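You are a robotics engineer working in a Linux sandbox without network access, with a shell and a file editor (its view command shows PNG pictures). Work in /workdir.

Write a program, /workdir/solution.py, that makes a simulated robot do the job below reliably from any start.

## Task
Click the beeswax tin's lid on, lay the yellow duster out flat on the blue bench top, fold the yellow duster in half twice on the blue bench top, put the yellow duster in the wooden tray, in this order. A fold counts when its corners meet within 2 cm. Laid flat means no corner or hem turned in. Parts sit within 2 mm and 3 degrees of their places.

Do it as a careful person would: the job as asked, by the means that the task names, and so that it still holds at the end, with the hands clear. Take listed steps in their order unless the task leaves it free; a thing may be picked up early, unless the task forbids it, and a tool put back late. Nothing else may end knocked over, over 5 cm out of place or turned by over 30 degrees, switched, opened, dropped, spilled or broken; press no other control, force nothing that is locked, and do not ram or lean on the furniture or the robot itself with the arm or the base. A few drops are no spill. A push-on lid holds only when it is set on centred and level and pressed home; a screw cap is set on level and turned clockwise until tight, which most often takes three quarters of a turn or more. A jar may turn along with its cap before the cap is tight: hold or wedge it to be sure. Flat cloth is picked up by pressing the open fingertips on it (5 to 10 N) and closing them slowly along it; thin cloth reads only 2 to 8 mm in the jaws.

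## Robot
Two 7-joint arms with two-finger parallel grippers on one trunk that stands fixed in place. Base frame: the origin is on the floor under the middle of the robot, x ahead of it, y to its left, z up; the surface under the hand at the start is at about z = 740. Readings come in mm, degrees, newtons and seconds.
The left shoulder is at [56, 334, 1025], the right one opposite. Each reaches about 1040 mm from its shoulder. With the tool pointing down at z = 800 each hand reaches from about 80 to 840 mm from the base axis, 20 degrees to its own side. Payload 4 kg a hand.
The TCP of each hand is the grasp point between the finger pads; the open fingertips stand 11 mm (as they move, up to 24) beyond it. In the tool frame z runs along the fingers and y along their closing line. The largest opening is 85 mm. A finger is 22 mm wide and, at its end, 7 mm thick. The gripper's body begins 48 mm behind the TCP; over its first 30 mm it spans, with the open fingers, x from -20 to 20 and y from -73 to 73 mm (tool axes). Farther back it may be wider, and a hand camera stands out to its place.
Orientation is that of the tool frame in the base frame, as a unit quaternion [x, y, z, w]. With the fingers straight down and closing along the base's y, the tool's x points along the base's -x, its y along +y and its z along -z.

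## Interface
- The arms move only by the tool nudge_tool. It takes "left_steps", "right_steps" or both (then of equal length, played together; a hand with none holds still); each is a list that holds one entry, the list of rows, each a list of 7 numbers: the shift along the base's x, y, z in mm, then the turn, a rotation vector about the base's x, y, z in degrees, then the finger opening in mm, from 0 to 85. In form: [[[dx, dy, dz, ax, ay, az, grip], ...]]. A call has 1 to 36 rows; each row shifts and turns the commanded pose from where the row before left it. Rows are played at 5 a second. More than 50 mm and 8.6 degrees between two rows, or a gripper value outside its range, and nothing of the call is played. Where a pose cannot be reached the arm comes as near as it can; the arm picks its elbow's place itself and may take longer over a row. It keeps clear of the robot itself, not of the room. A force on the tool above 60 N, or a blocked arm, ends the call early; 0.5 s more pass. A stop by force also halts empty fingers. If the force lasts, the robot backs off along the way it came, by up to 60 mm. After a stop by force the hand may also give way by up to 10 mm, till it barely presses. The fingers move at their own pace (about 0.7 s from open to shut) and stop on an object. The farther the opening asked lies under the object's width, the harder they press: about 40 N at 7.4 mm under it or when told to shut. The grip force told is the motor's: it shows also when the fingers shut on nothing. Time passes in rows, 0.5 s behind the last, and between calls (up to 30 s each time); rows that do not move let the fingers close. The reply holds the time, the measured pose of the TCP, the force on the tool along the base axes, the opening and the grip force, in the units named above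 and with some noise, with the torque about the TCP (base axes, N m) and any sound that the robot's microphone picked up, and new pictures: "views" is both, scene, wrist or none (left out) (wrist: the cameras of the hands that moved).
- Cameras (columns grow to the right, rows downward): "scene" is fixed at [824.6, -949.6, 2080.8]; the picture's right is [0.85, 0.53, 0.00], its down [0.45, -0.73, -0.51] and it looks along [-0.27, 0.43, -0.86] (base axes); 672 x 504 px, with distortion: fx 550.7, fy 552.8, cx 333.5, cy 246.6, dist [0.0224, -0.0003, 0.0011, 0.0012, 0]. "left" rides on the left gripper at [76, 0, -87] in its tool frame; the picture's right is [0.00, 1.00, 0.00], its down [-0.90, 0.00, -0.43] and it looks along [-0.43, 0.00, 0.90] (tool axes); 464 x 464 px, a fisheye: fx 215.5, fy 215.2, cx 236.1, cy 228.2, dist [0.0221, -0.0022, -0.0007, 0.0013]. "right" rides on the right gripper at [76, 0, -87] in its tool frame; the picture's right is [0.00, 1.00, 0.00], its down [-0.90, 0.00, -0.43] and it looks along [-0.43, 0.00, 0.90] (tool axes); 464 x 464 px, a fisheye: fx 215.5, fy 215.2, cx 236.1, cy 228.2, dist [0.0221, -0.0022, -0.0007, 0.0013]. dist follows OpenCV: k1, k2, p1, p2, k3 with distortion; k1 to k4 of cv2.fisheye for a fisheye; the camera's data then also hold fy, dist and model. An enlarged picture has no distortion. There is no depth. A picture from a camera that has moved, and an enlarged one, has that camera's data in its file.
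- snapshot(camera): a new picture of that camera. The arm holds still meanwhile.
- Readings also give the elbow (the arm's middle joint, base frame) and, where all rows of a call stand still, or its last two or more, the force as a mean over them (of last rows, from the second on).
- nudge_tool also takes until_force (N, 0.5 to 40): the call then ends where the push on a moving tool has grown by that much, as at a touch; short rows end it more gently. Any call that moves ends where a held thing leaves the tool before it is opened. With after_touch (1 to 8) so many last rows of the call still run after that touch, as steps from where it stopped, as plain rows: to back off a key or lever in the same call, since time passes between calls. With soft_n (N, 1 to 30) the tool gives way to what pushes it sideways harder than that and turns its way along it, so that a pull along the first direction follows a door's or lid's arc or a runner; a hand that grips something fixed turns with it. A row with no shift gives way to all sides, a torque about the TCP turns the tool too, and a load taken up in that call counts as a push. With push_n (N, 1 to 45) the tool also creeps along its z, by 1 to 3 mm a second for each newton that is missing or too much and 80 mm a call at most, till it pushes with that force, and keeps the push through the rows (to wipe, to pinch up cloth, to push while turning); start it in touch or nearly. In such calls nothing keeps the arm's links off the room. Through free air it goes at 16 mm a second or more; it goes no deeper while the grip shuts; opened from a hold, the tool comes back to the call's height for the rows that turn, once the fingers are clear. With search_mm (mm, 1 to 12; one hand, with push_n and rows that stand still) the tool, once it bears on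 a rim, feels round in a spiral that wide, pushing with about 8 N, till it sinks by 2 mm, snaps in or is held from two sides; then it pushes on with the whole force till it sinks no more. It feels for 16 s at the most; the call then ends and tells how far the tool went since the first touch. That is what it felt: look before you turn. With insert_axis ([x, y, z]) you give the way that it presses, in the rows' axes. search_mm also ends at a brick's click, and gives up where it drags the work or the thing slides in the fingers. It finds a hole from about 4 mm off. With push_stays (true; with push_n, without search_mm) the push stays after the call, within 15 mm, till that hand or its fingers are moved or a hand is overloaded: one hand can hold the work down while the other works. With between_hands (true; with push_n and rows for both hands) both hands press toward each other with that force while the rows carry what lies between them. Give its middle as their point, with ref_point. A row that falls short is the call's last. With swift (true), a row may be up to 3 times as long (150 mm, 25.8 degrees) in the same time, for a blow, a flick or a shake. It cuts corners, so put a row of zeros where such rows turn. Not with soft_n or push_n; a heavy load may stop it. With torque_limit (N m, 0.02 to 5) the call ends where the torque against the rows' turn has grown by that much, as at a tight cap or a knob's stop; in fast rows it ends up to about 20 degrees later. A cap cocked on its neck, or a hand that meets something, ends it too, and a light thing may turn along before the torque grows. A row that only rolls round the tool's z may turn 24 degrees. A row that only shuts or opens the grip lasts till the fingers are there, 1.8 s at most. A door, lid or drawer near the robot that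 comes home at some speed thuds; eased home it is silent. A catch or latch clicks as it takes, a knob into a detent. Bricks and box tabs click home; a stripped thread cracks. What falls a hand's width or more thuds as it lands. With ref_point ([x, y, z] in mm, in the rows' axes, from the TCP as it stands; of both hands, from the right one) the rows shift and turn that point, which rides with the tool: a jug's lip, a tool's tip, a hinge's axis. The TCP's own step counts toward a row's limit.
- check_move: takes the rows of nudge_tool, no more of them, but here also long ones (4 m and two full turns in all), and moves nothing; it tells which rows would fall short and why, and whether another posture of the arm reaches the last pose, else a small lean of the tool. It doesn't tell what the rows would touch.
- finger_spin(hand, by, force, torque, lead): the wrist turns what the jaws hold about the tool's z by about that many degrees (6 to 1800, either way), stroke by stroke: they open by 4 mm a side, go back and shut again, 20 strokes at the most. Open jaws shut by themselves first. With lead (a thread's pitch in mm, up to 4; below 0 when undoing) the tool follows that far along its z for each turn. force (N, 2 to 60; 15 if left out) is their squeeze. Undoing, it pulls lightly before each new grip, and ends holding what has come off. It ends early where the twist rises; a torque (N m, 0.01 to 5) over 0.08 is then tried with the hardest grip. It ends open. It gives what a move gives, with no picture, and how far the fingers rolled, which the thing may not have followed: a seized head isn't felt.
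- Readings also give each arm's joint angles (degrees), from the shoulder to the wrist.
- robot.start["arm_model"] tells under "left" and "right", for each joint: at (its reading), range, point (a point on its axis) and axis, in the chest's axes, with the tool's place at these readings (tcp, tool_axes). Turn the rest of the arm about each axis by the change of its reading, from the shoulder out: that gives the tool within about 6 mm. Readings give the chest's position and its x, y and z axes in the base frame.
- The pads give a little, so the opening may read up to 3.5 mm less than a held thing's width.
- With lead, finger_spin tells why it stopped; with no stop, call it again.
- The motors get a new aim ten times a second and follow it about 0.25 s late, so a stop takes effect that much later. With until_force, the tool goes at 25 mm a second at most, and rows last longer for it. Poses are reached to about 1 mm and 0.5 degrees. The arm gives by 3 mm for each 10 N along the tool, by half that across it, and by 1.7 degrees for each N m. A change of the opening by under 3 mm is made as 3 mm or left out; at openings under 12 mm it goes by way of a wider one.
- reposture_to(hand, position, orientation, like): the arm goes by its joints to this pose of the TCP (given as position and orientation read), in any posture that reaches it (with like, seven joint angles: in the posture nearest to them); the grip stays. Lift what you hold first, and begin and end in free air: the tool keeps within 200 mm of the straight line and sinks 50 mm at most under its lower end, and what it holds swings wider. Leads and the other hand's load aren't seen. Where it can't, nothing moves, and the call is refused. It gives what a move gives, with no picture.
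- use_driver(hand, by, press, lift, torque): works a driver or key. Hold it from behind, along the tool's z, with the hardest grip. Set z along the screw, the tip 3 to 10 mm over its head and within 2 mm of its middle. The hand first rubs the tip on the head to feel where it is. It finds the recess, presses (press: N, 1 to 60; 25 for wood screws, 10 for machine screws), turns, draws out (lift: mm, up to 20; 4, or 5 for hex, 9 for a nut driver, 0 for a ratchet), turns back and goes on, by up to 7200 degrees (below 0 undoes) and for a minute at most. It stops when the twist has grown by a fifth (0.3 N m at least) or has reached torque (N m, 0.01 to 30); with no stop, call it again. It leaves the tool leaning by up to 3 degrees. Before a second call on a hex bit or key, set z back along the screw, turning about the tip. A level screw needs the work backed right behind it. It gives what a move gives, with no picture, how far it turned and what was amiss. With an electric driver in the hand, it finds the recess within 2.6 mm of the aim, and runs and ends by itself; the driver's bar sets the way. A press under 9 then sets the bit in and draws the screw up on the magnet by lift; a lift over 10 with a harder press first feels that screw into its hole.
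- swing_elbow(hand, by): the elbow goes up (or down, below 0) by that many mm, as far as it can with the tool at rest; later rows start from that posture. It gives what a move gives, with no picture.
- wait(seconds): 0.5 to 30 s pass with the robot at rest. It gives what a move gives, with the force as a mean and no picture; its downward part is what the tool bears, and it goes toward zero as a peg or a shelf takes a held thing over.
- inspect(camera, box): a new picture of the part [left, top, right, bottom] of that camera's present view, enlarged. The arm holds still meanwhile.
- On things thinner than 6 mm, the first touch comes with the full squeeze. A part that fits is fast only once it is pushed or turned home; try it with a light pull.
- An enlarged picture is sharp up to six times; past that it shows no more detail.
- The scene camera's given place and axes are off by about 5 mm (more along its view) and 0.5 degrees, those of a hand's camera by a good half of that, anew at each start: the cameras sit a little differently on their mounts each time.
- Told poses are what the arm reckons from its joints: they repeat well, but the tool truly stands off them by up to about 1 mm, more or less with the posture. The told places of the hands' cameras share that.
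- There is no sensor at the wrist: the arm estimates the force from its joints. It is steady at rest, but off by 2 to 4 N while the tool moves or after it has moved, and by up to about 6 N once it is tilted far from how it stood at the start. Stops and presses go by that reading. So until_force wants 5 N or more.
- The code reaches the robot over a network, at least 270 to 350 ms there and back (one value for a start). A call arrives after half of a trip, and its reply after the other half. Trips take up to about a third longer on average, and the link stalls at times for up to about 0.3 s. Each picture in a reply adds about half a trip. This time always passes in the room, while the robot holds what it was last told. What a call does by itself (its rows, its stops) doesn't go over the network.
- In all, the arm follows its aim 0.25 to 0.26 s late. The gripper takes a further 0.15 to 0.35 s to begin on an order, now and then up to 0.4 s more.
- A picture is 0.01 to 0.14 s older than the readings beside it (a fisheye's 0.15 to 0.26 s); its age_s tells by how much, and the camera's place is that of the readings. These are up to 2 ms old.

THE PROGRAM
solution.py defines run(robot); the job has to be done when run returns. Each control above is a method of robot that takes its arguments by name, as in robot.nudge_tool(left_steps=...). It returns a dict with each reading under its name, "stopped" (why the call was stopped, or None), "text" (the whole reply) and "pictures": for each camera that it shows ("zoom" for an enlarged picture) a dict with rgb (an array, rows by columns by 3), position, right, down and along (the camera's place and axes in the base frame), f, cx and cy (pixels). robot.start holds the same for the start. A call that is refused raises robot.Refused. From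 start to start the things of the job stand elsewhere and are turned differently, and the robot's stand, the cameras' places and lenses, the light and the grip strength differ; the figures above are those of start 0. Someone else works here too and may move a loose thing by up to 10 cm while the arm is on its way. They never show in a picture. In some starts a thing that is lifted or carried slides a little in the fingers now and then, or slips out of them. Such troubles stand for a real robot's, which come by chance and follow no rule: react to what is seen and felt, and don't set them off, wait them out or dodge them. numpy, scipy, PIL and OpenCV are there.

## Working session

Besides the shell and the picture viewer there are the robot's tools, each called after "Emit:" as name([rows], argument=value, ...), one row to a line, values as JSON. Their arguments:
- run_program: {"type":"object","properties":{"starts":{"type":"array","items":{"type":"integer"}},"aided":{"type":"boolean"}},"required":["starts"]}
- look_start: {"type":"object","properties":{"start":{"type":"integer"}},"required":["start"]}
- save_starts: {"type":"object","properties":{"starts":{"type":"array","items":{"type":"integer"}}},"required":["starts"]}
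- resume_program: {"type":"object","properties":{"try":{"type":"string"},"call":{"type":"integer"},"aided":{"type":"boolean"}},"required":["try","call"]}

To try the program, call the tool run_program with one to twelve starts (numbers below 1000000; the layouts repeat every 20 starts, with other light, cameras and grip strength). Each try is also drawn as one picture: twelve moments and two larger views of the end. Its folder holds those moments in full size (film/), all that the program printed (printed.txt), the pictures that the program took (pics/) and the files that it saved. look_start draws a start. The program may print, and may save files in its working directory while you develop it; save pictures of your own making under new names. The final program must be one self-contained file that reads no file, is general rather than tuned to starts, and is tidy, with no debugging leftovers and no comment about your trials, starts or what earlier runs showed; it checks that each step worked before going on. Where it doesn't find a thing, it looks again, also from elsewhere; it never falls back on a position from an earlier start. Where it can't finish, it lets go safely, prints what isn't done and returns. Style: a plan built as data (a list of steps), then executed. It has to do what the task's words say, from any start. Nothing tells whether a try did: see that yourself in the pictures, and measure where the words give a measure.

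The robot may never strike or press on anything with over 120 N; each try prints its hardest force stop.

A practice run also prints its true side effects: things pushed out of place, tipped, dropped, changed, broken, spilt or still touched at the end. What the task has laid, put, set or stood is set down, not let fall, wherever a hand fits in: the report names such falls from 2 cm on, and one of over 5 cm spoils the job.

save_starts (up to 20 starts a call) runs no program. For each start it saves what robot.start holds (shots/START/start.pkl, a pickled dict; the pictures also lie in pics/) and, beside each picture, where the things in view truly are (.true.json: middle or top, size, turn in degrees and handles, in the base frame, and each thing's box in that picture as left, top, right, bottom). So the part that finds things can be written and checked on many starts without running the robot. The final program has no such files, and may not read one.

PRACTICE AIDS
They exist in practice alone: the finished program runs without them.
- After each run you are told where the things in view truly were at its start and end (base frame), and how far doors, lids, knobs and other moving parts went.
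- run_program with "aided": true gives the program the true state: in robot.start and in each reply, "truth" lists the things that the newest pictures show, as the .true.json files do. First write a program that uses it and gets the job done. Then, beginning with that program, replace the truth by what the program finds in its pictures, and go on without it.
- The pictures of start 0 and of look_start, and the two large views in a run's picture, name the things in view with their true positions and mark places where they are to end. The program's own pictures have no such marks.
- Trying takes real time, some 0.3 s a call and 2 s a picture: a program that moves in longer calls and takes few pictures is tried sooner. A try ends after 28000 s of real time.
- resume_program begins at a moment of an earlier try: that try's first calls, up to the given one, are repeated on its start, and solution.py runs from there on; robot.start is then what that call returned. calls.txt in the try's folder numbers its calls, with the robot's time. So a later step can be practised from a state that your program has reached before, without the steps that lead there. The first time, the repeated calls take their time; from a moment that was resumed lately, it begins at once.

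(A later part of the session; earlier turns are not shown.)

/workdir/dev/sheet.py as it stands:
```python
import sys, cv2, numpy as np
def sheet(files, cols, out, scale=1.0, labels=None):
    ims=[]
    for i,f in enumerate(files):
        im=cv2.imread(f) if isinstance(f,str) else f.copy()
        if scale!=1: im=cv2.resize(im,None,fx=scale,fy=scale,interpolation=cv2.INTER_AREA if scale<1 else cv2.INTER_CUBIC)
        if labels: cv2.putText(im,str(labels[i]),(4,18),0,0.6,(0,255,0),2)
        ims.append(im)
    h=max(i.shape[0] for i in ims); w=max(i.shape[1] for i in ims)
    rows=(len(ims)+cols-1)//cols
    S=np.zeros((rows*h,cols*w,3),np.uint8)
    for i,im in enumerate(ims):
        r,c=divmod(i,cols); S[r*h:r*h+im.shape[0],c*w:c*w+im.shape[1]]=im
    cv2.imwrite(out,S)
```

View /workdir/dev/d.png

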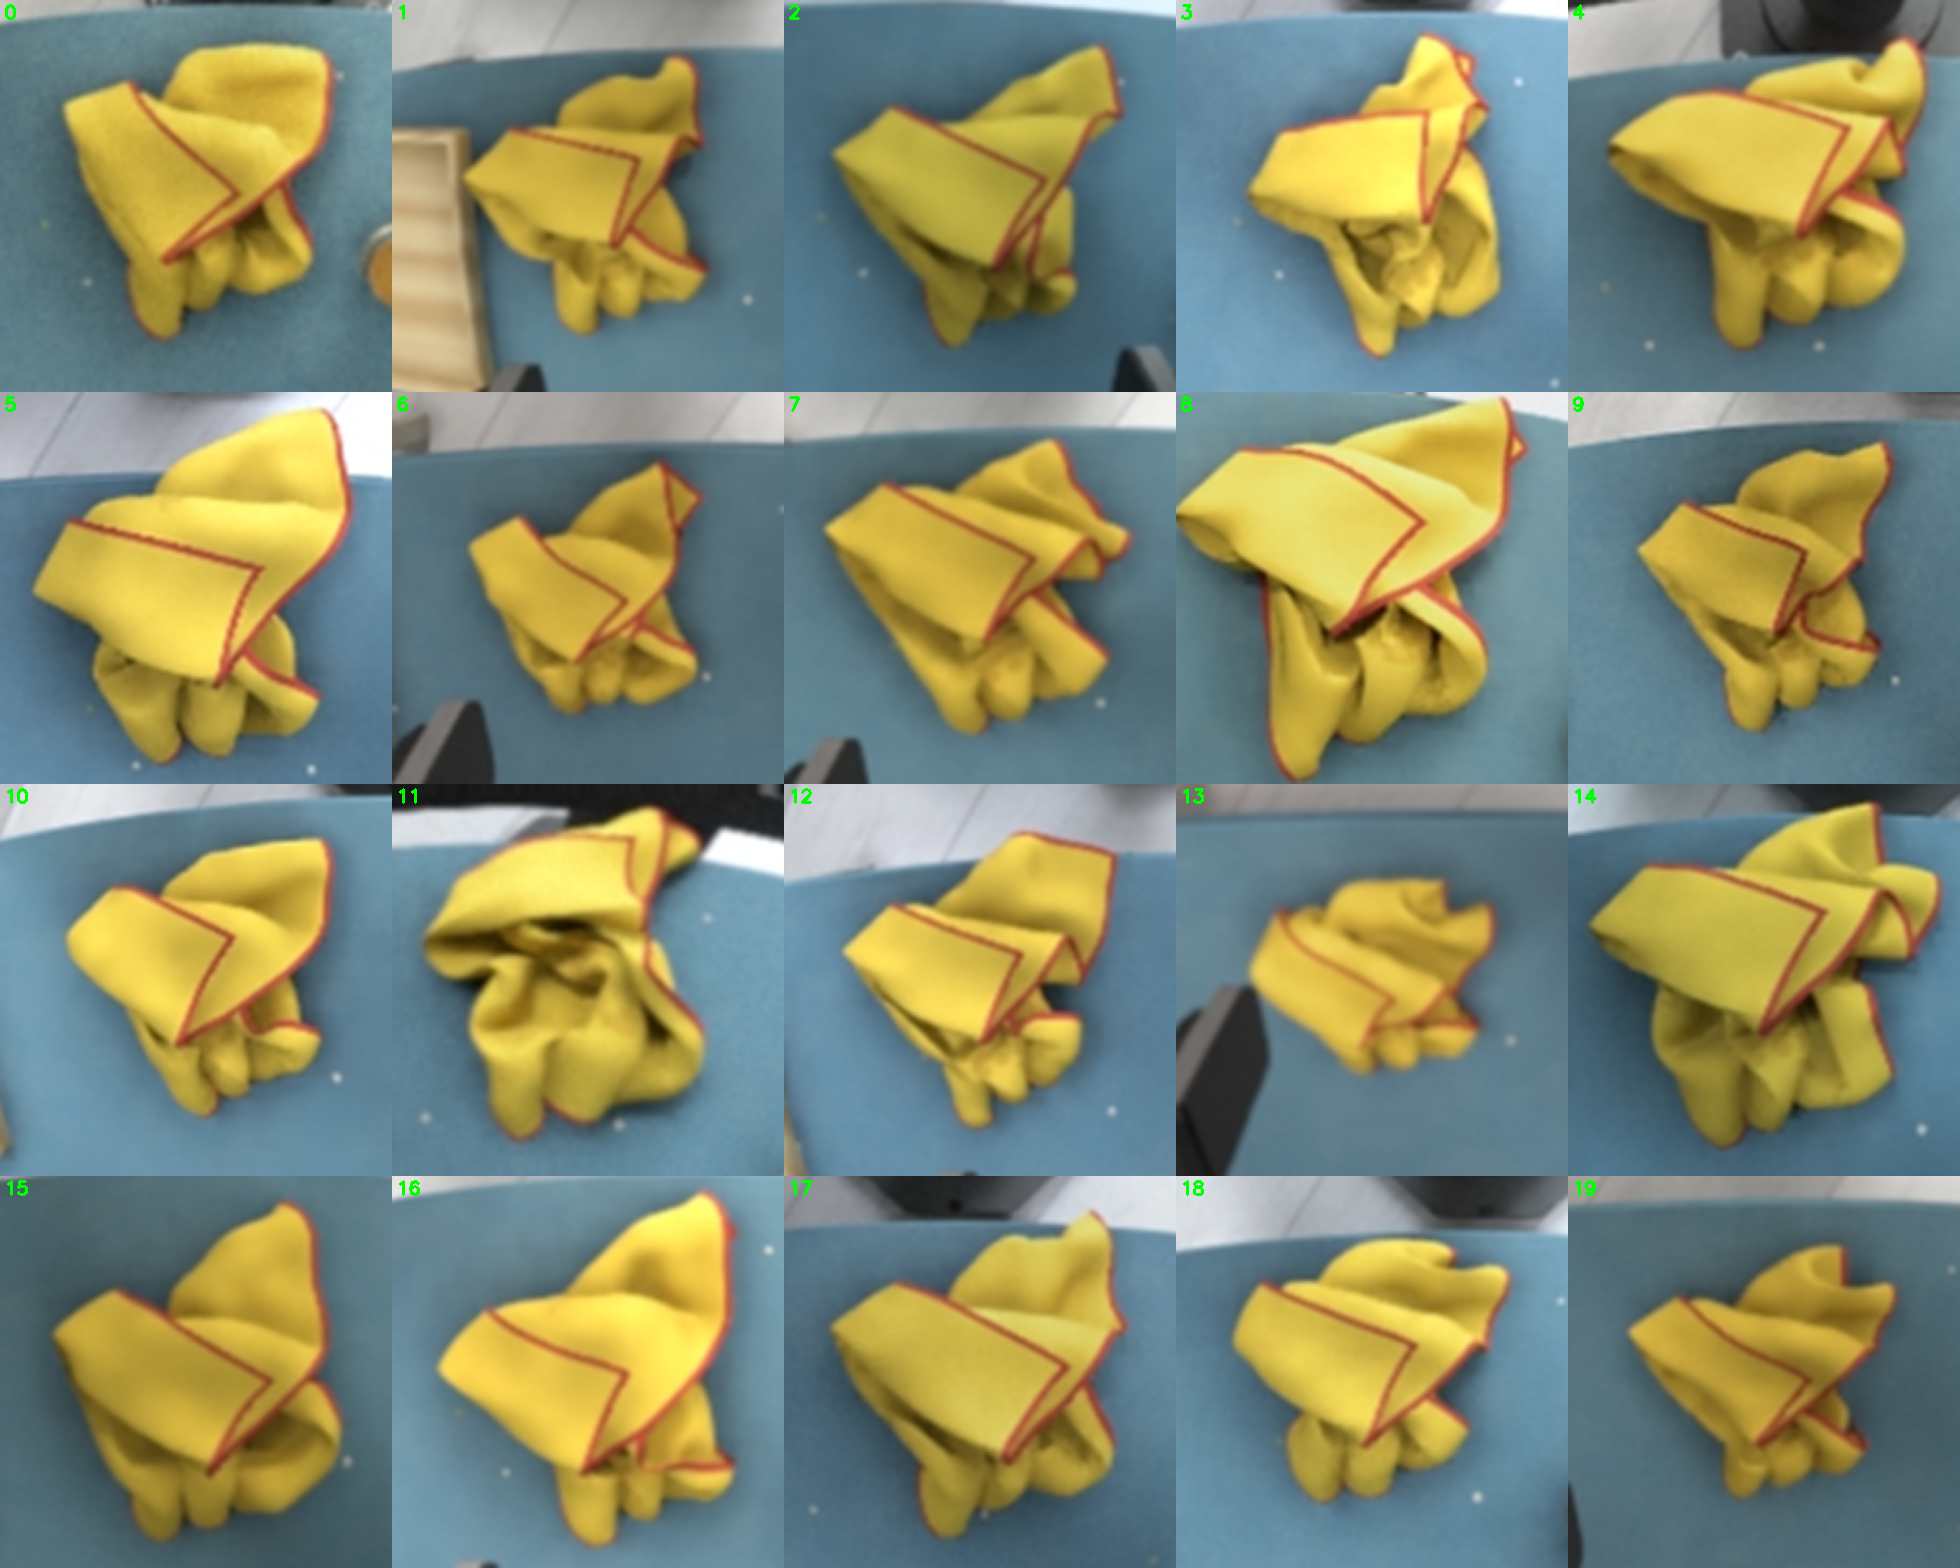

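```bash
mkdir -p /workdir/dev && cd /workdir/dev && cat > xlib.py <<'E'
import numpy as np, cv2, time, os, pickle
from scipy.spatial.transform import Rotation as Rot
np.set_printoptions(precision=1, suppress=True, linewidth=200)
DOWN = Rot.from_quat([0,1,0,0])
def down(yaw=0, tilt=0, roll=0):
    # yaw about base z; tilt>0 points the fingers toward the hand's forward direction
    return Rot.from_euler('z',yaw,degrees=True)*Rot.from_euler('y',-tilt,degrees=True)*Rot.from_euler('x',roll,degrees=True)*DOWN
class X:
    def __init__(s, robot):
        s.r=robot; s.last=robot.start; s.n=0; s.truth={}
        s.grip={h:(85 if s.last[h+'_finger_gap']>80 else (0 if s.last[h+'_grip_force']>5 else s.last[h+'_finger_gap'])) for h in ('left','right')}
        s.take(robot.start,'start')
    def take(s, rep, tag='', quiet=False):
        s.last={**s.last, **rep}
        for t in rep.get('truth',[]) or []:
            if isinstance(t,dict): s.truth[t['name']]=t
        if not quiet:
            L=s.last
            print(f"[{tag}] t={L['time']} real={time.time()%10000:.0f}", *[f"{h[0]}:{L[h+'_position']} F{L[h+'_force']} g{L[h+'_finger_gap']}/{L[h+'_grip_force']}" for h in ('left','right')], rep.get('stopped') or '')
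            for l in rep.get('text','').split('\n'):
                if not l.startswith(('left_','right_','chest','time')) and l.strip(): print('     >',l[:300])
        return rep
    def pos(s,h): return np.array(s.last[h+'_position'],float)
    def rot(s,h): return Rot.from_quat(s.last[h+'_orientation'])
    def rows(s,h,p,R,g,n):
        p=s.pos(h) if p is None else np.array(p,float); R=s.rot(h) if R is None else R
        d=(p-s.pos(h))/n; a=(R*s.rot(h).inv()).as_rotvec(degrees=True)/n
        if g is not None: s.grip[h]=g
        return [[*map(float,d),*map(float,a),float(s.grip[h])]]*n
    def go(s, speed=200, tag='go', opts={}, **hands):
        n=1
        for h,(p,R,g) in hands.items():
            if p is not None: n=max(n,int(np.ceil(np.linalg.norm(np.array(p)-s.pos(h))/(speed/5))))
            if R is not None: n=max(n,int(np.ceil(np.degrees((R*s.rot(h).inv()).magnitude())/8)))
        rows={h:s.rows(h,*v,n) for h,v in hands.items()}
        for i in range(0,n,36):
            rep=s.take(s.r.nudge_tool(**{h+'_steps':[r[i:i+36]] for h,r in rows.items()},**opts),tag)
        return rep
    def raw(s, tag='raw', opts={}, **hands):
        for h,r in hands.items(): s.grip[h]=r[-1][6]
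        return s.take(s.r.nudge_tool(**{h+'_steps':[[[float(v) for v in x] for x in r]] for h,r in hands.items()},**opts),tag)
    def snap(s,cam,name=None):
        rep=s.take(s.r.snapshot(camera=cam),'snap',True); p=rep['pictures'][cam]; s.save(p,name or cam); return p
    def zoom(s,cam,box,name=None):
        rep=s.take(s.r.inspect(camera=cam,box=[int(b) for b in box]),'zoom',True); p=rep['pictures']['zoom']; s.save(p,name or 'z'+cam); return p
    def save(s,p,name):
        s.n+=1; cv2.imwrite(f'x{s.n:02d}_{name}.png',p['rgb'][...,::-1]); pickle.dump((p,s.truth),open(f'x{s.n:02d}_{name}.pkl','wb'))
    def cloth(s):
        t=s.truth.get('yellow duster'); print('   cloth',t and {k:t[k] for k in t if k not in('box','name')})
def project(pic,P):
    P=np.atleast_2d(P)-pic['position']; c=P@np.array([pic['right'],pic['down'],pic['along']]).T
    m=pic.get('model'); 
    if m=='fisheye':
        r=np.hypot(c[:,0],c[:,1])+1e-9; th=np.arctan2(r,c[:,2]); k=pic['dist']
        q=c[:,:2]*(th*(1+k[0]*th**2+k[1]*th**4+k[2]*th**6+k[3]*th**8)/r)[:,None]
    else:
        q=c[:,:2]/c[:,2:]
        if m=='radial':
            k=pic['dist']; r2=(q**2).sum(1); q=q*(1+k[0]*r2+k[1]*r2**2)[:,None]
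    return q*[pic['f'],pic.get('fy',pic['f'])]+[pic['cx'],pic['cy']]
def zoom_at(x,cam,pic,P,half,name=None):
    u=project(pic,P)[0]; return x.zoom(cam,[u[0]-half,u[1]-half,u[0]+half,u[1]+half],name)
E
cat > mk.sh <<'E'
#!/bin/bash
cd /workdir/dev; cat "$@" > ../solution.py
E
chmod +x mk.sh
cat > e1.py <<'E'
def run(robot):
    print(os.getcwd(), os.listdir('.'))
    print(robot.start.keys(), [m for m in dir(robot) if not m.startswith('_')])
    x=X(robot)
    print(robot.start['truth'])
    lid=np.array(x.truth['beeswax lid']['centre']); tin=np.array(x.truth['beeswax tin']['centre'])
    x.go(right=([400,-250,1050],down(),85), left=([*lid[:2],830],down(),85))
    p=x.snap('left'); z=zoom_at(x,'left',p,lid,50); print({k:(v if k!='rgb' else v.shape) for k,v in z.items()})
    x.go(left=([*lid[:2],762],down(),75),speed=100)
    x.raw(left=[[0,0,0,0,0,0,50]])
    x.snap('left')
    x.go(left=([*lid[:2],830],down(),None),speed=100)
    x.go(left=([*tin[:2],810],down(),None))
    x.snap('left')
    x.go(left=([*tin[:2],775],down(),None),speed=50,opts=dict(until_force=6))
    x.snap('left')
    print(x.truth['beeswax lid'],x.truth['beeswax tin'])
    x.raw(left=[[0,0,0,0,0,0,50]]*8,opts=dict(push_n=25))
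    x.snap('left')
    print(x.truth['beeswax lid'],x.truth['beeswax tin'])
    x.raw(left=[[0,0,0,0,0,0,80]])
    x.go(left=([*tin[:2],860],down(),None))
    p=x.snap('left'); zoom_at(x,'left',p,tin,50)
    print(x.truth['beeswax lid'],x.truth['beeswax tin'])
    x.go(left=([450,300,1000],down(),None))
    c=np.array(x.truth['yellow duster']['own_corners'][2])
    x.go(right=([c[0],c[1],900],down(),85))
    x.snap('right'); x.cloth()
E
./mk.sh xlib.py e1.py
```

```text
(no output)
```

Emit:
run_program(starts=[0], aided=true)

```text
start 0: the program ran to its end; ended at 30 s after 20 calls; force stops 0; side effects: none; picture: runs/002_start0/film.png
truly, at the start (base frame, mm): beeswax tin middle [400.0, 65.0, 754.0], turned -149.0 degrees; beeswax lid middle [342.0, 334.0, 745.0], turned -174.0 degrees; yellow duster middle [342.0, -72.0, 762.0], its own corners [[388.0, -55.0, 741.0], [457.0, -100.0, 750.0], [348.0, -43.0, 794.0], [301.0, -14.0, 741.0]], 21% lying open; blue bench top top [528.0, -60.0, 740.0], turned -90.0 degrees; duster tray top [391.0, -471.0, 745.0], turned -87.0 degrees; pink t-shirt middle [698.0, 376.0, 776.0], its own corners (two of the hem, then the upper outer ends) [[628.0, 373.0, 746.0], [689.0, 374.0, 746.0], [728.0, 279.0, 745.0], [641.0, 456.0, 749.0]], the middle of its top edge [783.0, 377.0, 747.0], 19% lying open; wash basket middle [693.0, 370.0, 777.0], turned -90.0 degrees
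truly, at the end (base frame, mm): beeswax tin middle [401.0, 64.0, 754.0], turned -147.0 degrees; beeswax lid middle [401.0, 64.0, 764.0], turned -170.0 degrees; yellow duster middle [342.0, -72.0, 762.0], its own corners [[388.0, -55.0, 741.0], [457.0, -100.0, 750.0], [348.0, -43.0, 794.0], [301.0, -14.0, 741.0]], 21% lying open; blue bench top top [528.0, -60.0, 740.0], turned -90.0 degrees; duster tray top [391.0, -471.0, 745.0], turned -87.0 degrees; pink t-shirt middle [698.0, 376.0, 776.0], its own corners (two of the hem, then the upper outer ends) [[628.0, 373.0, 746.0], [689.0, 374.0, 746.0], [728.0, 279.0, 745.0], [641.0, 456.0, 749.0]], the middle of its top edge [783.0, 377.0, 747.0], 19% lying open; wash basket middle [693.0, 370.0, 777.0], turned -90.0 degrees
 changed by as much as was asked; the commanded pose now lies on the row's line, as far along as the tool got
     > left joints allow a turn about the tool's z of: [90.0, -360.0]
     > stopped in row 4 (left hand): the force on the tool changed by as much as was asked; the commanded pose now lies on the row's line, as far along as the tool got
{'name': 'beeswax lid', 'centre': [400.0, 65.0, 766.0], 'size': [60.0, 60.0, 11.0], 'yaw': -174.0, 'tilt': 0, 'foot_top_z': [760.0, 771.0]} {'name': 'beeswax tin', 'centre': [400.0, 65.0, 754.0], 'size': [54.0, 54.0, 28.0], 'yaw': -149.0, 'tilt': 0, 'foot_top_z': [740.0, 768.0]}
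[raw] t=18.6 real=7510 l:[401.5, 64.4, 773.6] F[-0.2, 2.1, 20.5] g58.4/36.5 r:[398.8, -250.3, 1049.9] F[0.0, -1.2, 0.8] g85.3/0.0 
     > left joints allow a turn about the tool's z of: [90.0, -360.0]
     > heard: snap
{'name': 'beeswax lid', 'centre': [401.0, 64.0, 764.0], 'size': [60.0, 60.0, 11.0], 'yaw': -170.0, 'tilt': 0, 'foot_top_z': [759.0, 770.0]} {'name': 'beeswax tin', 'centre': [401.0, 64.0, 754.0], 'size': [54.0, 54.0, 28.0], 'yaw': -147.0, 'tilt': 0, 'foot_top_z': [740.0, 768.0]}
[raw] t=21.1 real=7518 l:[401.6, 64.4, 773.5] F[0.8, -0.7, 0.1] g80.4/0.0 r:[399.0, -250.3, 1049.8] F[-0.1, -1.1, 0.5] g85.3/0.1 
     > left joints allow a turn about the tool's z of: [90.0, -360.0]
[go] t=22.6 real=7522 l:[398.6, 66.5, 850.8] F[1.6, -0.2, 0.6] g80.4/0.1 r:[399.0, -250.2, 1049.7] F[-0.2, -0.9, 0.9] g85.3/0.1 
     > left joints allow a turn about the tool's z of: [90.0, -360.0]
{'name': 'beeswax lid', 'centre': [401.0, 64.0, 764.0], 'size': [60.0, 60.0, 11.0], 'yaw': -170.0, 'tilt': 0, 'foot_top_z': [759.0, 770.0]} {'name': 'beeswax tin', 'centre': [401.0, 64.0, 754.0], 'size': [54.0, 54.0, 28.0], 'yaw': -147.0, 'tilt': 0, 'foot_top_z': [740.0, 768.0]}
[go] t=26.2 real=7531 l:[449.2, 300.1, 999.8] F[1.8, -0.6, -1.0] g80.4/0.0 r:[399.0, -250.3, 1049.7] F[-0.2, -0.5, 1.1] g85.3/0.0 
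     > left joints allow a turn about the tool's z of: [70.0, -350.0]
[go] t=29.2 real=7537 l:[449.3, 299.9, 999.3] F[1.4, -0.4, -0.4] g80.4/0.1 r:[348.0, -43.3, 899.7] F[-0.7, -1.9, 0.5] g85.3/0.0 
     > right joints allow a turn about the tool's z of: [360.0, -110.0]
   cloth {'centre': [342.0, -72.0, 762.0], 'corners': [[259.0, 3.0, 747.0], [290.0, -159.0, 748.0], [457.0, -100.0, 750.0], [394.0, 1.0, 756.0]], 'top_z': 801.0, 'own_corners': [[388.0, -55.0, 741.0], [457.0, -100.0, 750.0], [348.0, -43.0, 794.0], [301.0, -14.0, 741.0]], 'lies_open': 0.21}
```

```bash
cd /workdir; ls runs runs/002_start0 runs/002_start0/*/; head -c 5000 runs/002_start0/printed.txt; cat runs/002_start0/calls.txt | cut -c1-200 | head -8
```

```text
runs:
002_start0

runs/002_start0:
calls.txt
film
film.png
pics
printed.txt
solution.py
x01_left.pkl
x01_left.png
x02_zleft.pkl
x02_zleft.png
x03_left.pkl
x03_left.png
x04_left.pkl
x04_left.png
x05_left.pkl
x05_left.png
x06_left.pkl
x06_left.png
x07_left.pkl
x07_left.png
x08_zleft.pkl
x08_zleft.png
x09_right.pkl
x09_right.png

runs/002_start0/film/:
00_0s.png
01_5s.png
02_5s.png
03_10s.png
04_10s.png
05_16s.png
06_16s.png
07_21s.png
08_21s.png
09_26s.png
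10_26s.png
11_30s.png

runs/002_start0/pics/:
000_left.json
000_left.png
000_right.json
000_right.png
000_scene.json
000_scene.png
002_left.json
002_left.png
003_zoom.json
003_zoom.png
007_left.json
007_left.png
011_left.json
011_left.png
014_left.json
014_left.png
016_left.json
016_left.png
020_left.json
020_left.png
021_zoom.json
021_zoom.png
025_right.json
025_right.png
/workdir/runs/002_start0 ['.link', 'solution.py', 'printed.txt', 'pics']
dict_keys(['stopped', 'text', 'time', 'left_position', 'left_orientation', 'left_force', 'left_ft_torque', 'left_finger_gap', 'left_grip_force', 'left_joint angles', 'left_elbow', 'right_position', 'right_orientation', 'right_force', 'right_ft_torque', 'right_finger_gap', 'right_grip_force', 'right_joint angles', 'right_elbow', 'chest position', 'chest axes', 'truth', 'pictures', 'arm_model']) ['Refused', 'start']
[start] t=0.0 real=7468 l:[450.7, 304.1, 1035.2] F[0.0, 0.0, 0.0] g85.3/0.0 r:[374.0, -43.7, 1056.5] F[0.0, 0.0, 0.0] g85.3/0.0 
[{'name': 'beeswax tin', 'centre': [400.0, 65.0, 754.0], 'size': [54.0, 54.0, 28.0], 'yaw': -149.0, 'tilt': 0, 'foot_top_z': [740.0, 768.0]}, {'name': 'beeswax lid', 'centre': [342.0, 334.0, 745.0], 'size': [60.0, 60.0, 11.0], 'yaw': -174.0, 'tilt': 0, 'foot_top_z': [740.0, 751.0]}, {'name': 'yellow duster', 'centre': [342.0, -72.0, 762.0], 'corners': [[259.0, 3.0, 747.0], [290.0, -159.0, 748.0], [457.0, -100.0, 750.0], [394.0, 1.0, 756.0]], 'top_z': 801.0, 'own_corners': [[388.0, -55.0, 741.0], [457.0, -100.0, 750.0], [348.0, -43.0, 794.0], [301.0, -14.0, 741.0]], 'lies_open': 0.21}, {'name': 'blue bench top', 'top': [528.0, -60.0, 740.0], 'size': [1180.0, 580.0], 'yaw': -90.0}, {'name': 'duster tray', 'top': [391.0, -471.0, 745.0], 'size': [233.0, 223.0], 'yaw': -87.0}, {'name': 'pink t-shirt',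 'centre': [698.0, 376.0, 776.0], 'corners': [[602.0, 434.0, 754.0], [693.0, 263.0, 752.0], [792.0, 351.0, 748.0], [709.0, 469.0, 749.0]], 'top_z': 852.0, 'own_corners': [[628.0, 373.0, 746.0], [689.0, 374.0, 746.0], [728.0, 279.0, 745.0], [641.0, 456.0, 749.0]], 'lies_open': 0.19, 'neck': [783.0, 377.0, 747.0]}, {'name': 'wash basket', 'centre': [693.0, 370.0, 777.0], 'size': [260.0, 210.0, 75.0], 'yaw': -90.0, 'tilt': 0, 'foot_top_z': [740.0, 815.0]}]
[go] t=2.7 real=7471 l:[343.4, 334.6, 830.1] F[-0.3, 0.1, 1.0] g85.3/0.1 r:[399.0, -250.3, 1049.8] F[-0.3, -0.9, 0.7] g85.3/0.0 
     > left joints allow a turn about the tool's z of: [80.0, -360.0]
     > right joints allow a turn about the tool's z of: [340.0, -10.0]
{'position': array([268.7, 334.2, 917.3]), 'right': array([-0.,  1.,  0.]), 'down': array([0.9, 0. , 0.4]), 'along': array([ 0.4,  0. , -0.9]), 'f': 959.3, 'cx': 237.2, 'cy': 275.9, 'age_s': 0.243, 'rgb': (464, 464, 3)}
[go] t=5.4 real=7476 l:[341.2, 333.4, 761.7] F[-1.4, -0.2, 1.0] g75.2/0.1 r:[399.0, -250.3, 1049.8] F[0.0, -0.7, 0.7] g85.3/0.1 
     > left joints allow a turn about the tool's z of: [70.0, -360.0]
[raw] t=7.5 real=7480 l:[341.3, 333.3, 762.2] F[-1.3, -0.5, 0.9] g59.2/39.3 r:[399.0, -250.3, 1049.7] F[0.0, -0.7, 0.6] g85.3/0.1 
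     > left joints allow a turn about the tool's z of: [70.0, -360.0]
[go] t=10.5 real=7487 l:[341.6, 333.7, 829.5] F[0.5, 0.3, -0.9] g59.2/39.2 r:[399.0, -250.3, 1049.8] F[0.0, -0.9, 0.7] g85.3/0.1 
     > left joints allow a turn about the tool's z of: [80.0, -360.0]
[go] t=12.9 real=7493 l:[399.9, 64.4, 809.5] F[0.4, -1.1, 0.8] g59.2/39.4 r:[399.0, -250.5, 1049.7] F[-0.1, -1.2, 0.8] g85.3/0.0 
     > left joints allow a turn about the tool's z of: [90.0, -360.0]
[go] t=15.7 real=7501 l:[399.6, 65.4, 782.2] F[0.6, -1.7, 1.0] g59.2/39.1 r:[399.0, -250.3, 1049.7] F[-0.1, -1.1, 0.8] g85.3/0.1 stopped in row 4 (left hand): the force on the tool changed by as much as was asked; the commanded pose now lies on the row's line, as far along as the tool got
     > left joints allow a turn about the tool's z of: [90.0, -360.0]
     > stopped in row 4 (left hand): the force on the tool changed by as much as was asked; the commanded pose now lies on the row's line, as far along as the tool got
{'name': 'beeswax lid', 'centre': [400.0, 65.0, 766.0], 'size': [60.0, 60.0, 11.0], 'yaw': -174.0, 'tilt': 0, 'foot_top_z': [760.0, 771.0]} {'name': 'beeswax tin', 'centre': [400.0, 65.0, 754.0], 'size': [54.0, 54.0, 28.0], 'yaw': -149.0, 'tilt': 0, 'foot_top_z': [740.0, 768.0]}
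[raw] t=18.6 real=7510 l:[401.5, 64.4, 773.6] F[-0.2, 2.1, 20.5] g58.4/36.5 r:[398.8, -250.3, 1049.9] F[0.0, -1.2, 0.8] g85.3/0.0 
     > left joints allow a turn about the tool's z of: [90.0, -360.0]
     > heard: snap
{'name': 'beeswax lid', 'centre': [401.0, 64.0, 764.0], 'size': [60.0, 60.0, 11.0], 'yaw': -170.0, 'tilt': 0, 'foot_top_z': [759.0, 770.0]} {'name': 'beeswax tin', 'centre': [401.0, 64.0, 754.0], 'size': [54.0, 54.0, 28.0], 'yaw': -147.0, 'tilt': 0, 'foot_top_z': [740.0, 768.0]}
[raw] t=21.1 real=7518 l:[401.6, 64.4, 773.5] F[0.8, -0.7, 0.1] g80.4/0.0 r:[399.0, -250.3, 1049.8] F[-0.1, -1.1, 0.5] g85.3/0.1 
     > left joints allow a turn about the tool's z of: [90.0, -360.0]
[go] t=22.6 real=7522 l:[398.6, 66.5, 850.8] F[1.6, -0.2, 0.6] g80.4/0.1 r:[399.0, -250.2, 1049.7] F[-0.2, -0.9, 0.9] g85.3/0.1 
     > left joints allow a turn about the tool's z of: [90.0, -360.0]
{'name': 'beeswax lid', 'centre': [401.0, 64.0, 764.0], 'size': [60.0, 60.0, 11.0], 'yaw': -170.0, 'tilt': 0, 'foot_to1 2.7 s nudge_tool
2 3.0 s snapshot
3 3.5 s inspect
4 5.4 s nudge_tool
5 7.5 s nudge_tool
6 7.9 s snapshot
7 10.5 s nudge_tool
8 12.9 s nudge_tool
```

```bash
cd /workdir/dev; cat > show.py <<'E'
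import sys,glob,os
from sheet import sheet
d=sorted(glob.glob('/workdir/runs/%s*'%sys.argv[1]))[-1] if len(sys.argv)>1 and sys.argv[1]!='last' else sorted(glob.glob('/workdir/runs/*'))[-1]
pat=sys.argv[2] if len(sys.argv)>2 else 'x*.png'
cols=int(sys.argv[3]) if len(sys.argv)>3 else 4
sc=float(sys.argv[4]) if len(sys.argv)>4 else 1
f=sorted(glob.glob(d+'/'+pat))
if len(sys.argv)>5: f=eval('f['+sys.argv[5]+']')
sheet(f,cols,'/workdir/dev/s.png',sc,[os.path.basename(a)[:-4] for a in f]); print(d,len(f))
E
python3 show.py last 'x*.png' 3
```

```text
/workdir/runs/002_start0 9
```

View /workdir/dev/s.png

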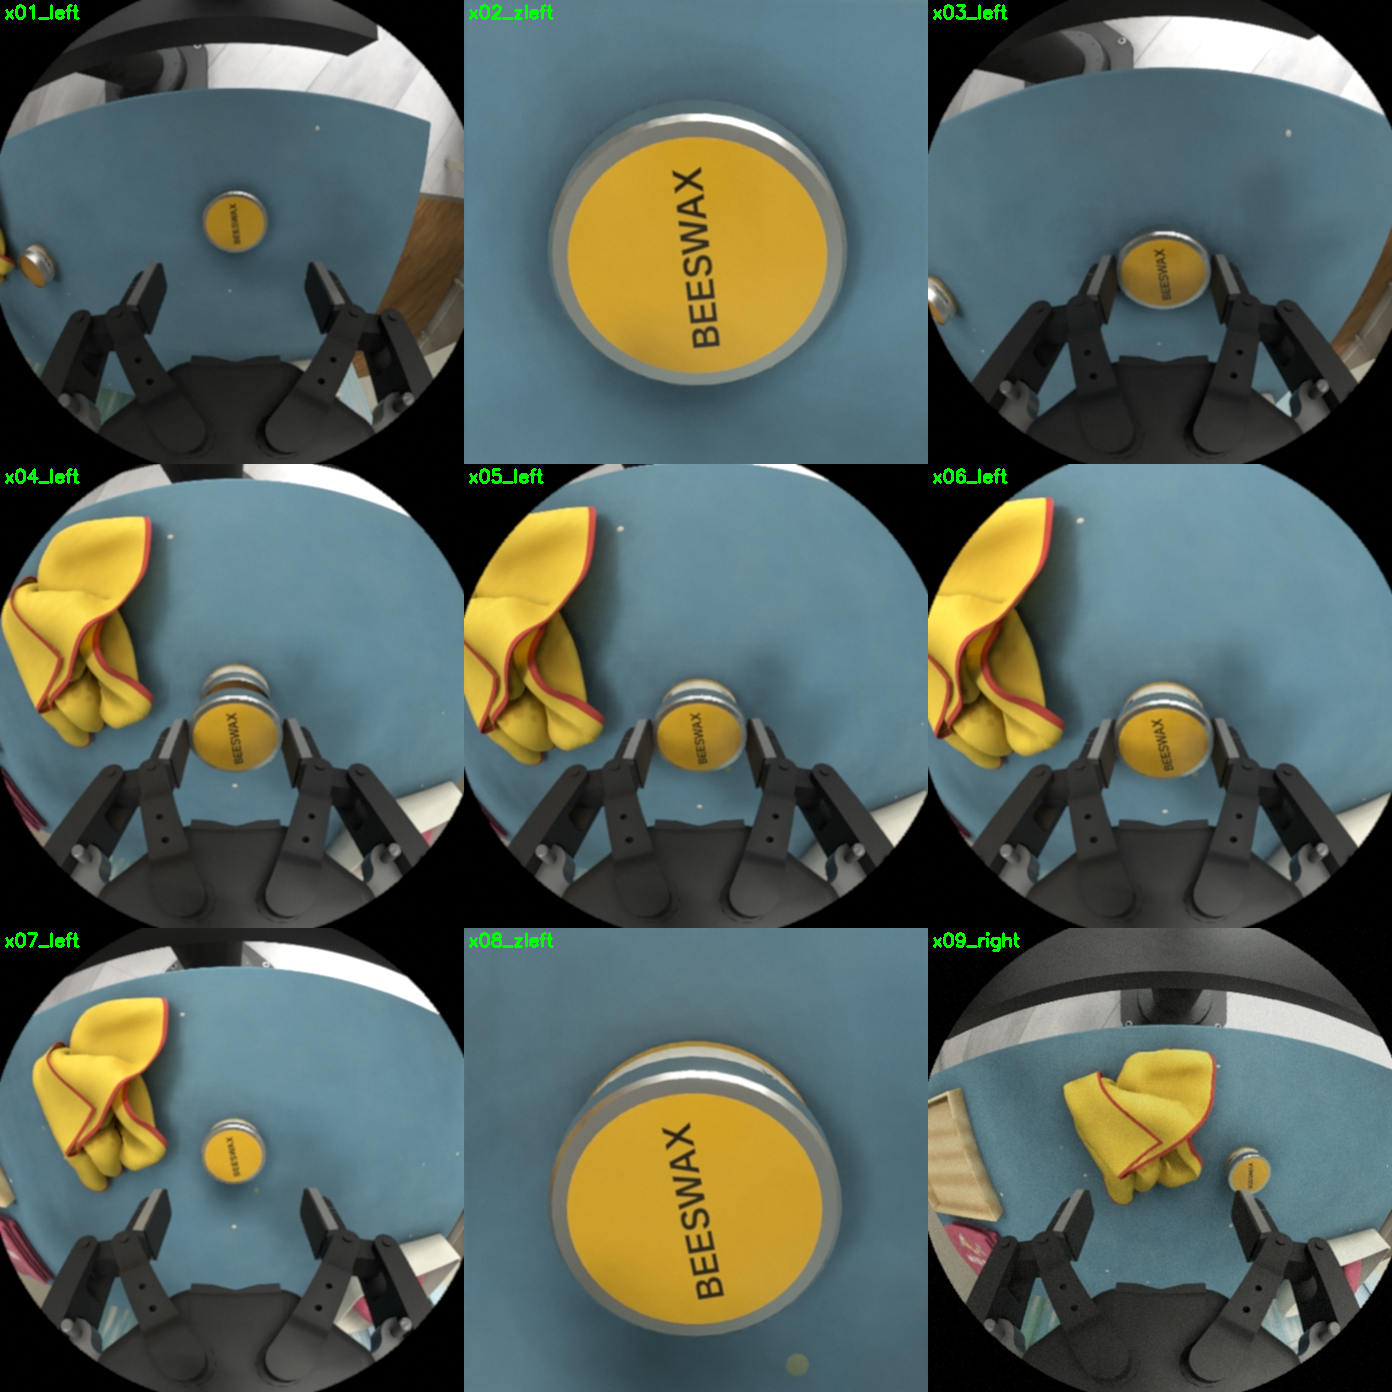

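```bash
cd /workdir/dev; cat > e2.py <<'E'
def run(robot):
    x=X(robot)
    x.snap('right'); x.cloth()
    c=np.array(x.truth['yellow duster']['own_corners'][2])
    g=c+[-3,-14,0]
    x.go(right=([g[0],g[1],850],down(0),35))
    x.go(right=([g[0],g[1],g[2]+22-8],down(0),35),speed=80)
    x.snap('right'); x.cloth()
    x.raw(right=[[0,0,0,0,0,0,v] for v in (28,21,14,7,0,0,0)])
    x.snap('right'); x.cloth()
    x.go(right=([g[0],g[1],900],down(0),0),speed=100)
    x.snap('right'); x.snap('left'); x.cloth()
    x.go(right=([480,-100,1330],down(0),0),speed=150, left=([480,330,1050],down(-90,70),85))
    x.take(robot.wait(seconds=1.5))
    x.snap('left'); x.snap('scene'); x.snap('right'); x.cloth()
E
./mk.sh xlib.py e2.py
```

```text
(no output)
```

Emit:
resume_program(try="runs/002_start0", call=20, aided=true)

```text
start 0: the program ran to its end; ended at 59 s after 14 calls; force stops 0; side effects: duster is still touched; picture: runs/003_start0/film.png
truly, at the start (base frame, mm): beeswax tin middle [400.0, 65.0, 754.0], turned -149.0 degrees; beeswax lid middle [342.0, 334.0, 745.0], turned -174.0 degrees; yellow duster middle [342.0, -72.0, 762.0], its own corners [[388.0, -55.0, 741.0], [457.0, -100.0, 750.0], [348.0, -43.0, 794.0], [301.0, -14.0, 741.0]], 21% lying open; blue bench top top [528.0, -60.0, 740.0], turned -90.0 degrees; duster tray top [391.0, -471.0, 745.0], turned -87.0 degrees; pink t-shirt middle [698.0, 376.0, 776.0], its own corners (two of the hem, then the upper outer ends) [[628.0, 373.0, 746.0], [689.0, 374.0, 746.0], [728.0, 279.0, 745.0], [641.0, 456.0, 749.0]], the middle of its top edge [783.0, 377.0, 747.0], 19% lying open; wash basket middle [693.0, 370.0, 777.0], turned -90.0 degrees
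truly, at the end (base frame, mm): beeswax tin middle [401.0, 64.0, 754.0], turned -147.0 degrees; beeswax lid middle [401.0, 64.0, 764.0], turned -170.0 degrees; yellow duster middle [452.0, -91.0, 970.0], its own corners [[496.0, -103.0, 753.0], [434.0, -23.0, 906.0], [456.0, -91.0, 1222.0], [497.0, -108.0, 898.0]], 10% lying open; blue bench top top [528.0, -60.0, 740.0], turned -90.0 degrees; duster tray top [391.0, -471.0, 745.0], turned -87.0 degrees; pink t-shirt middle [698.0, 376.0, 776.0], its own corners (two of the hem, then the upper outer ends) [[628.0, 373.0, 746.0], [689.0, 374.0, 746.0], [728.0, 279.0, 745.0], [641.0, 456.0, 749.0]], the middle of its top edge [783.0, 377.0, 747.0], 19% lying open; wash basket middle [693.0, 370.0, 777.0], turned -90.0 degrees
 -100.0]
[go] t=34.2 real=7716 l:[449.3, 299.8, 999.6] F[1.4, -0.5, -0.3] g80.4/0.0 r:[345.3, -57.4, 807.9] F[0.2, -0.3, 1.8] g34.9/0.1 
     > right joints allow a turn about the tool's z of: [360.0, -100.0]
   cloth {'centre': [342.0, -72.0, 761.0], 'corners': [[258.0, 0.0, 742.0], [290.0, -159.0, 748.0], [457.0, -100.0, 750.0], [395.0, 2.0, 753.0]], 'top_z': 793.0, 'own_corners': [[388.0, -55.0, 741.0], [457.0, -100.0, 750.0], [348.0, -43.0, 790.0], [301.0, -15.0, 741.0]], 'lies_open': 0.21}
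[raw] t=47.6 real=7778 l:[449.3, 299.7, 999.6] F[1.4, -0.5, -0.4] g80.4/0.1 r:[345.3, -57.5, 808.3] F[-0.6, -0.5, 1.3] g1.5/39.6 
     > right joints allow a turn about the tool's z of: [360.0, -100.0]
   cloth {'centre': [343.0, -71.0, 760.0], 'corners': [[262.0, 5.0, 747.0], [290.0, -158.0, 751.0], [458.0, -92.0, 748.0], [395.0, 2.0, 752.0]], 'top_z': 797.0, 'own_corners': [[388.0, -55.0, 741.0], [458.0, -92.0, 748.0], [348.0, -58.0, 789.0], [303.0, -15.0, 741.0]], 'lies_open': 0.21}
[go] t=50.0 real=7795 l:[449.2, 299.8, 999.6] F[1.2, -0.5, -0.3] g80.4/0.1 r:[344.0, -56.9, 900.1] F[-0.1, -1.1, -0.2] g1.5/39.7 
     > right joints allow a turn about the tool's z of: [360.0, -110.0]
   cloth {'centre': [347.0, -65.0, 775.0], 'corners': [[266.0, -17.0, 751.0], [317.0, -144.0, 746.0], [458.0, -95.0, 749.0], [405.0, -1.0, 762.0]], 'top_z': 880.0, 'own_corners': [[389.0, -55.0, 741.0], [458.0, -95.0, 749.0], [348.0, -57.0, 880.0], [319.0, -24.0, 741.0]], 'lies_open': 0.19}
[go] t=54.6 real=7823 l:[472.4, 322.2, 1036.4] F[2.6, -2.0, 3.3] g85.3/0.1 r:[452.4, -91.0, 1242.1] F[-0.7, -1.1, -0.5] g1.5/39.7 
     > left hand out of reach, approached as far as the arm can: row 13 (row 13: joint 6, 7 at its end (1 is at the shoulder); short by 4.0 mm and 7.0 degrees)
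     > right hand out of reach, approached as far as the arm can: row 13 (row 13: joint 6 at its end (1 is at the shoulder); short by 8.0 mm and 0.0 degrees)
     > left joints allow a turn about the tool's z of: [0.0, -360.0]
     > right joints allow a turn about the tool's z of: [330.0, -30.0]
[] t=57.0 real=7831 l:[472.2, 322.0, 1036.8] F[2.7, -2.0, 3.4] g85.3/0.2 r:[452.6, -91.0, 1241.7] F[-0.9, -1.2, -0.6] g1.5/39.7 
   cloth {'centre': [454.0, -94.0, 970.0], 'corners': [[398.0, -71.0, 853.0], [466.0, -175.0, 841.0], [514.0, -124.0, 801.0], [435.0, -27.0, 905.0]], 'top_z': 1222.0, 'own_corners': [[501.0, -107.0, 753.0], [435.0, -27.0, 905.0], [456.0, -91.0, 1222.0], [500.0, -111.0, 898.0]], 'lies_open': 0.1}
```

```bash
cd /workdir/dev; python3 show.py last 'x*.png' 4 0.75; head -8 ../runs/003_start0/printed.txt | cut -c1-250
```

```text
/workdir/runs/003_start0 8
[start] t=29.5 real=7707 l:[449.2, 299.9, 999.6] F[1.4, -0.4, -0.3] g80.4/0.1 r:[348.1, -43.3, 899.7] F[-0.8, -1.9, 0.6] g85.3/0.0 
     > taken
   cloth {'centre': [342.0, -72.0, 762.0], 'corners': [[259.0, 3.0, 747.0], [290.0, -159.0, 748.0], [457.0, -100.0, 750.0], [394.0, 1.0, 756.0]], 'top_z': 801.0, 'own_corners': [[388.0, -55.0, 741.0], [457.0, -100.0, 750.0], [348.0, -43.0, 794.0], [3
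[go] t=32.7 real=7712 l:[449.2, 299.7, 999.6] F[1.4, -0.5, -0.3] g80.4/0.1 r:[344.4, -56.6, 849.5] F[-0.9, -1.3, 0.2] g34.9/0.1 
     > right joints allow a turn about the tool's z of: [360.0, -100.0]
[go] t=34.2 real=7716 l:[449.3, 299.8, 999.6] F[1.4, -0.5, -0.3] g80.4/0.0 r:[345.3, -57.4, 807.9] F[0.2, -0.3, 1.8] g34.9/0.1 
     > right joints allow a turn about the tool's z of: [360.0, -100.0]
   cloth {'centre': [342.0, -72.0, 761.0], 'corners': [[258.0, 0.0, 742.0], [290.0, -159.0, 748.0], [457.0, -100.0, 750.0], [395.0, 2.0, 753.0]], 'top_z': 793.0, 'own_corners': [[388.0, -55.0, 741.0], [457.0, -100.0, 750.0], [348.0, -43.0, 790.0], [3
```

View /workdir/dev/s.png

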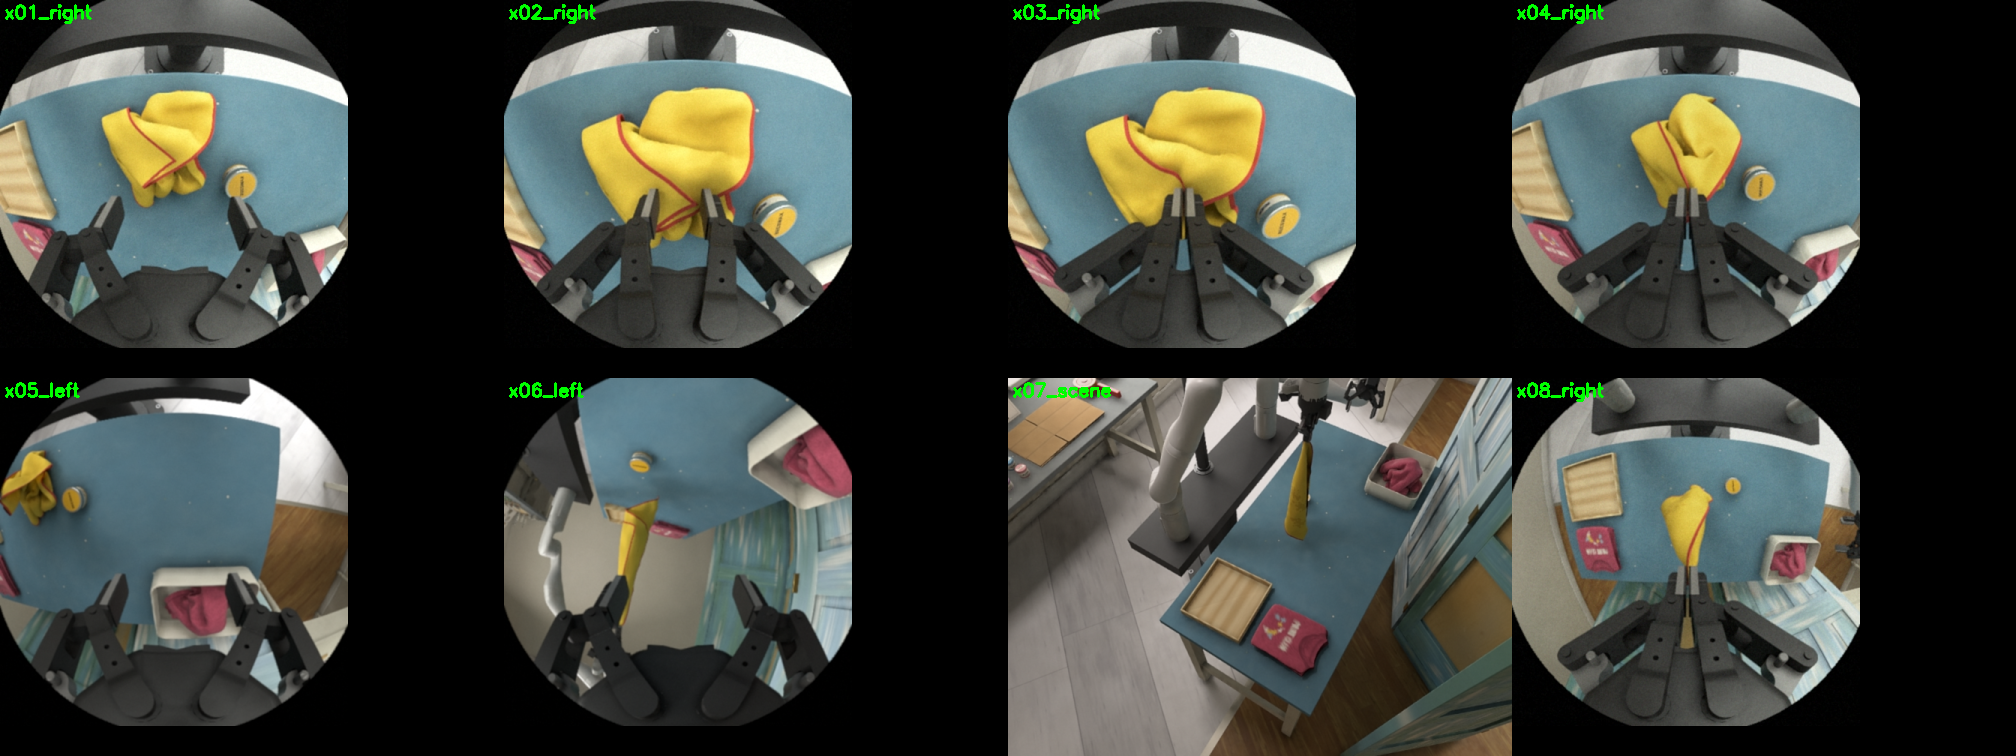

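```bash
cd /workdir/dev; cat > kin.py <<'E'
import numpy as np, pickle
from scipy.spatial.transform import Rotation as Rot
from scipy.optimize import least_squares
S=pickle.load(open('/workdir/shots/0/start.pkl','rb')); M=S['arm_model']; CH=np.array(S['chest position'])
def fk(h,q):
    m=M[h]; R=np.eye(3); t=np.zeros(3); pts=[]; ax=[]
    for i in range(7):
        p=R@np.array(m['point'][i])+t; a=R@np.array(m['axis'][i]); pts.append(p+CH); ax.append(a)
        r=Rot.from_rotvec(a*np.radians(q[i]-m['at'][i])).as_matrix()
        R=r@R; t=r@(t-p)+p
    return R@np.array(m['tcp'])+t+CH, R@np.array(m['tool_axes']).T, np.array(pts), np.array(ax)
def ik(h,p,R,q0=None):
    m=M[h]; q0=np.array(m['at'] if q0 is None else q0,float); lo,hi=np.array(m['range']).T
    def f(q):
        P,Q,_,_=fk(h,q)
        return np.r_[P-p,Rot.from_matrix(Q@R.as_matrix().T).as_rotvec()*300,(q-q0)*0.01]
    r=least_squares(f,np.clip(q0,lo+1,hi-1),bounds=(lo,hi),max_nfev=60)
    return r.x, np.linalg.norm(r.fun[:6])
E
cat > e3.py <<'E'
def run(robot):
    x=X(robot)
    b=np.array(x.truth['blue bench top']['top'])
    c=np.array(x.truth['yellow duster']['own_corners'][2])
    g=c+[-3,-14,0]
    x.go(right=([g[0],g[1],850],down(0),35), left=([450,350,1050],down(90),85),speed=240)
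    x.go(right=([g[0],g[1],g[2]+22-8],down(0),35),speed=120)
    x.raw(right=[[0,0,0,0,0,0,0]])
    x.cloth()
    H=np.array([b[0]-40,b[1]-60,1250])
    x.go(right=([g[0],g[1],1000],down(0),0),speed=200)
    x.go(right=(H,down(0,35),0),speed=200, left=(H+[0,230,-290],down(90,-65),85))
    x.take(robot.wait(seconds=1))
    x.snap('left'); x.cloth()
    x.go(right=([b[0]+150,H[1],1200],down(0,35),0),speed=200, left=(H+[0,330,-200],down(90,-25),85))
    x.go(right=([b[0]-230,H[1],800],down(0,0),0),speed=200, left=([b[0]-30,b[1]+80,950],down(90,0),85))
    x.snap('left'); x.snap('scene'); x.cloth()
E
./mk.sh xlib.py e3.py
```

```text
(no output)
```

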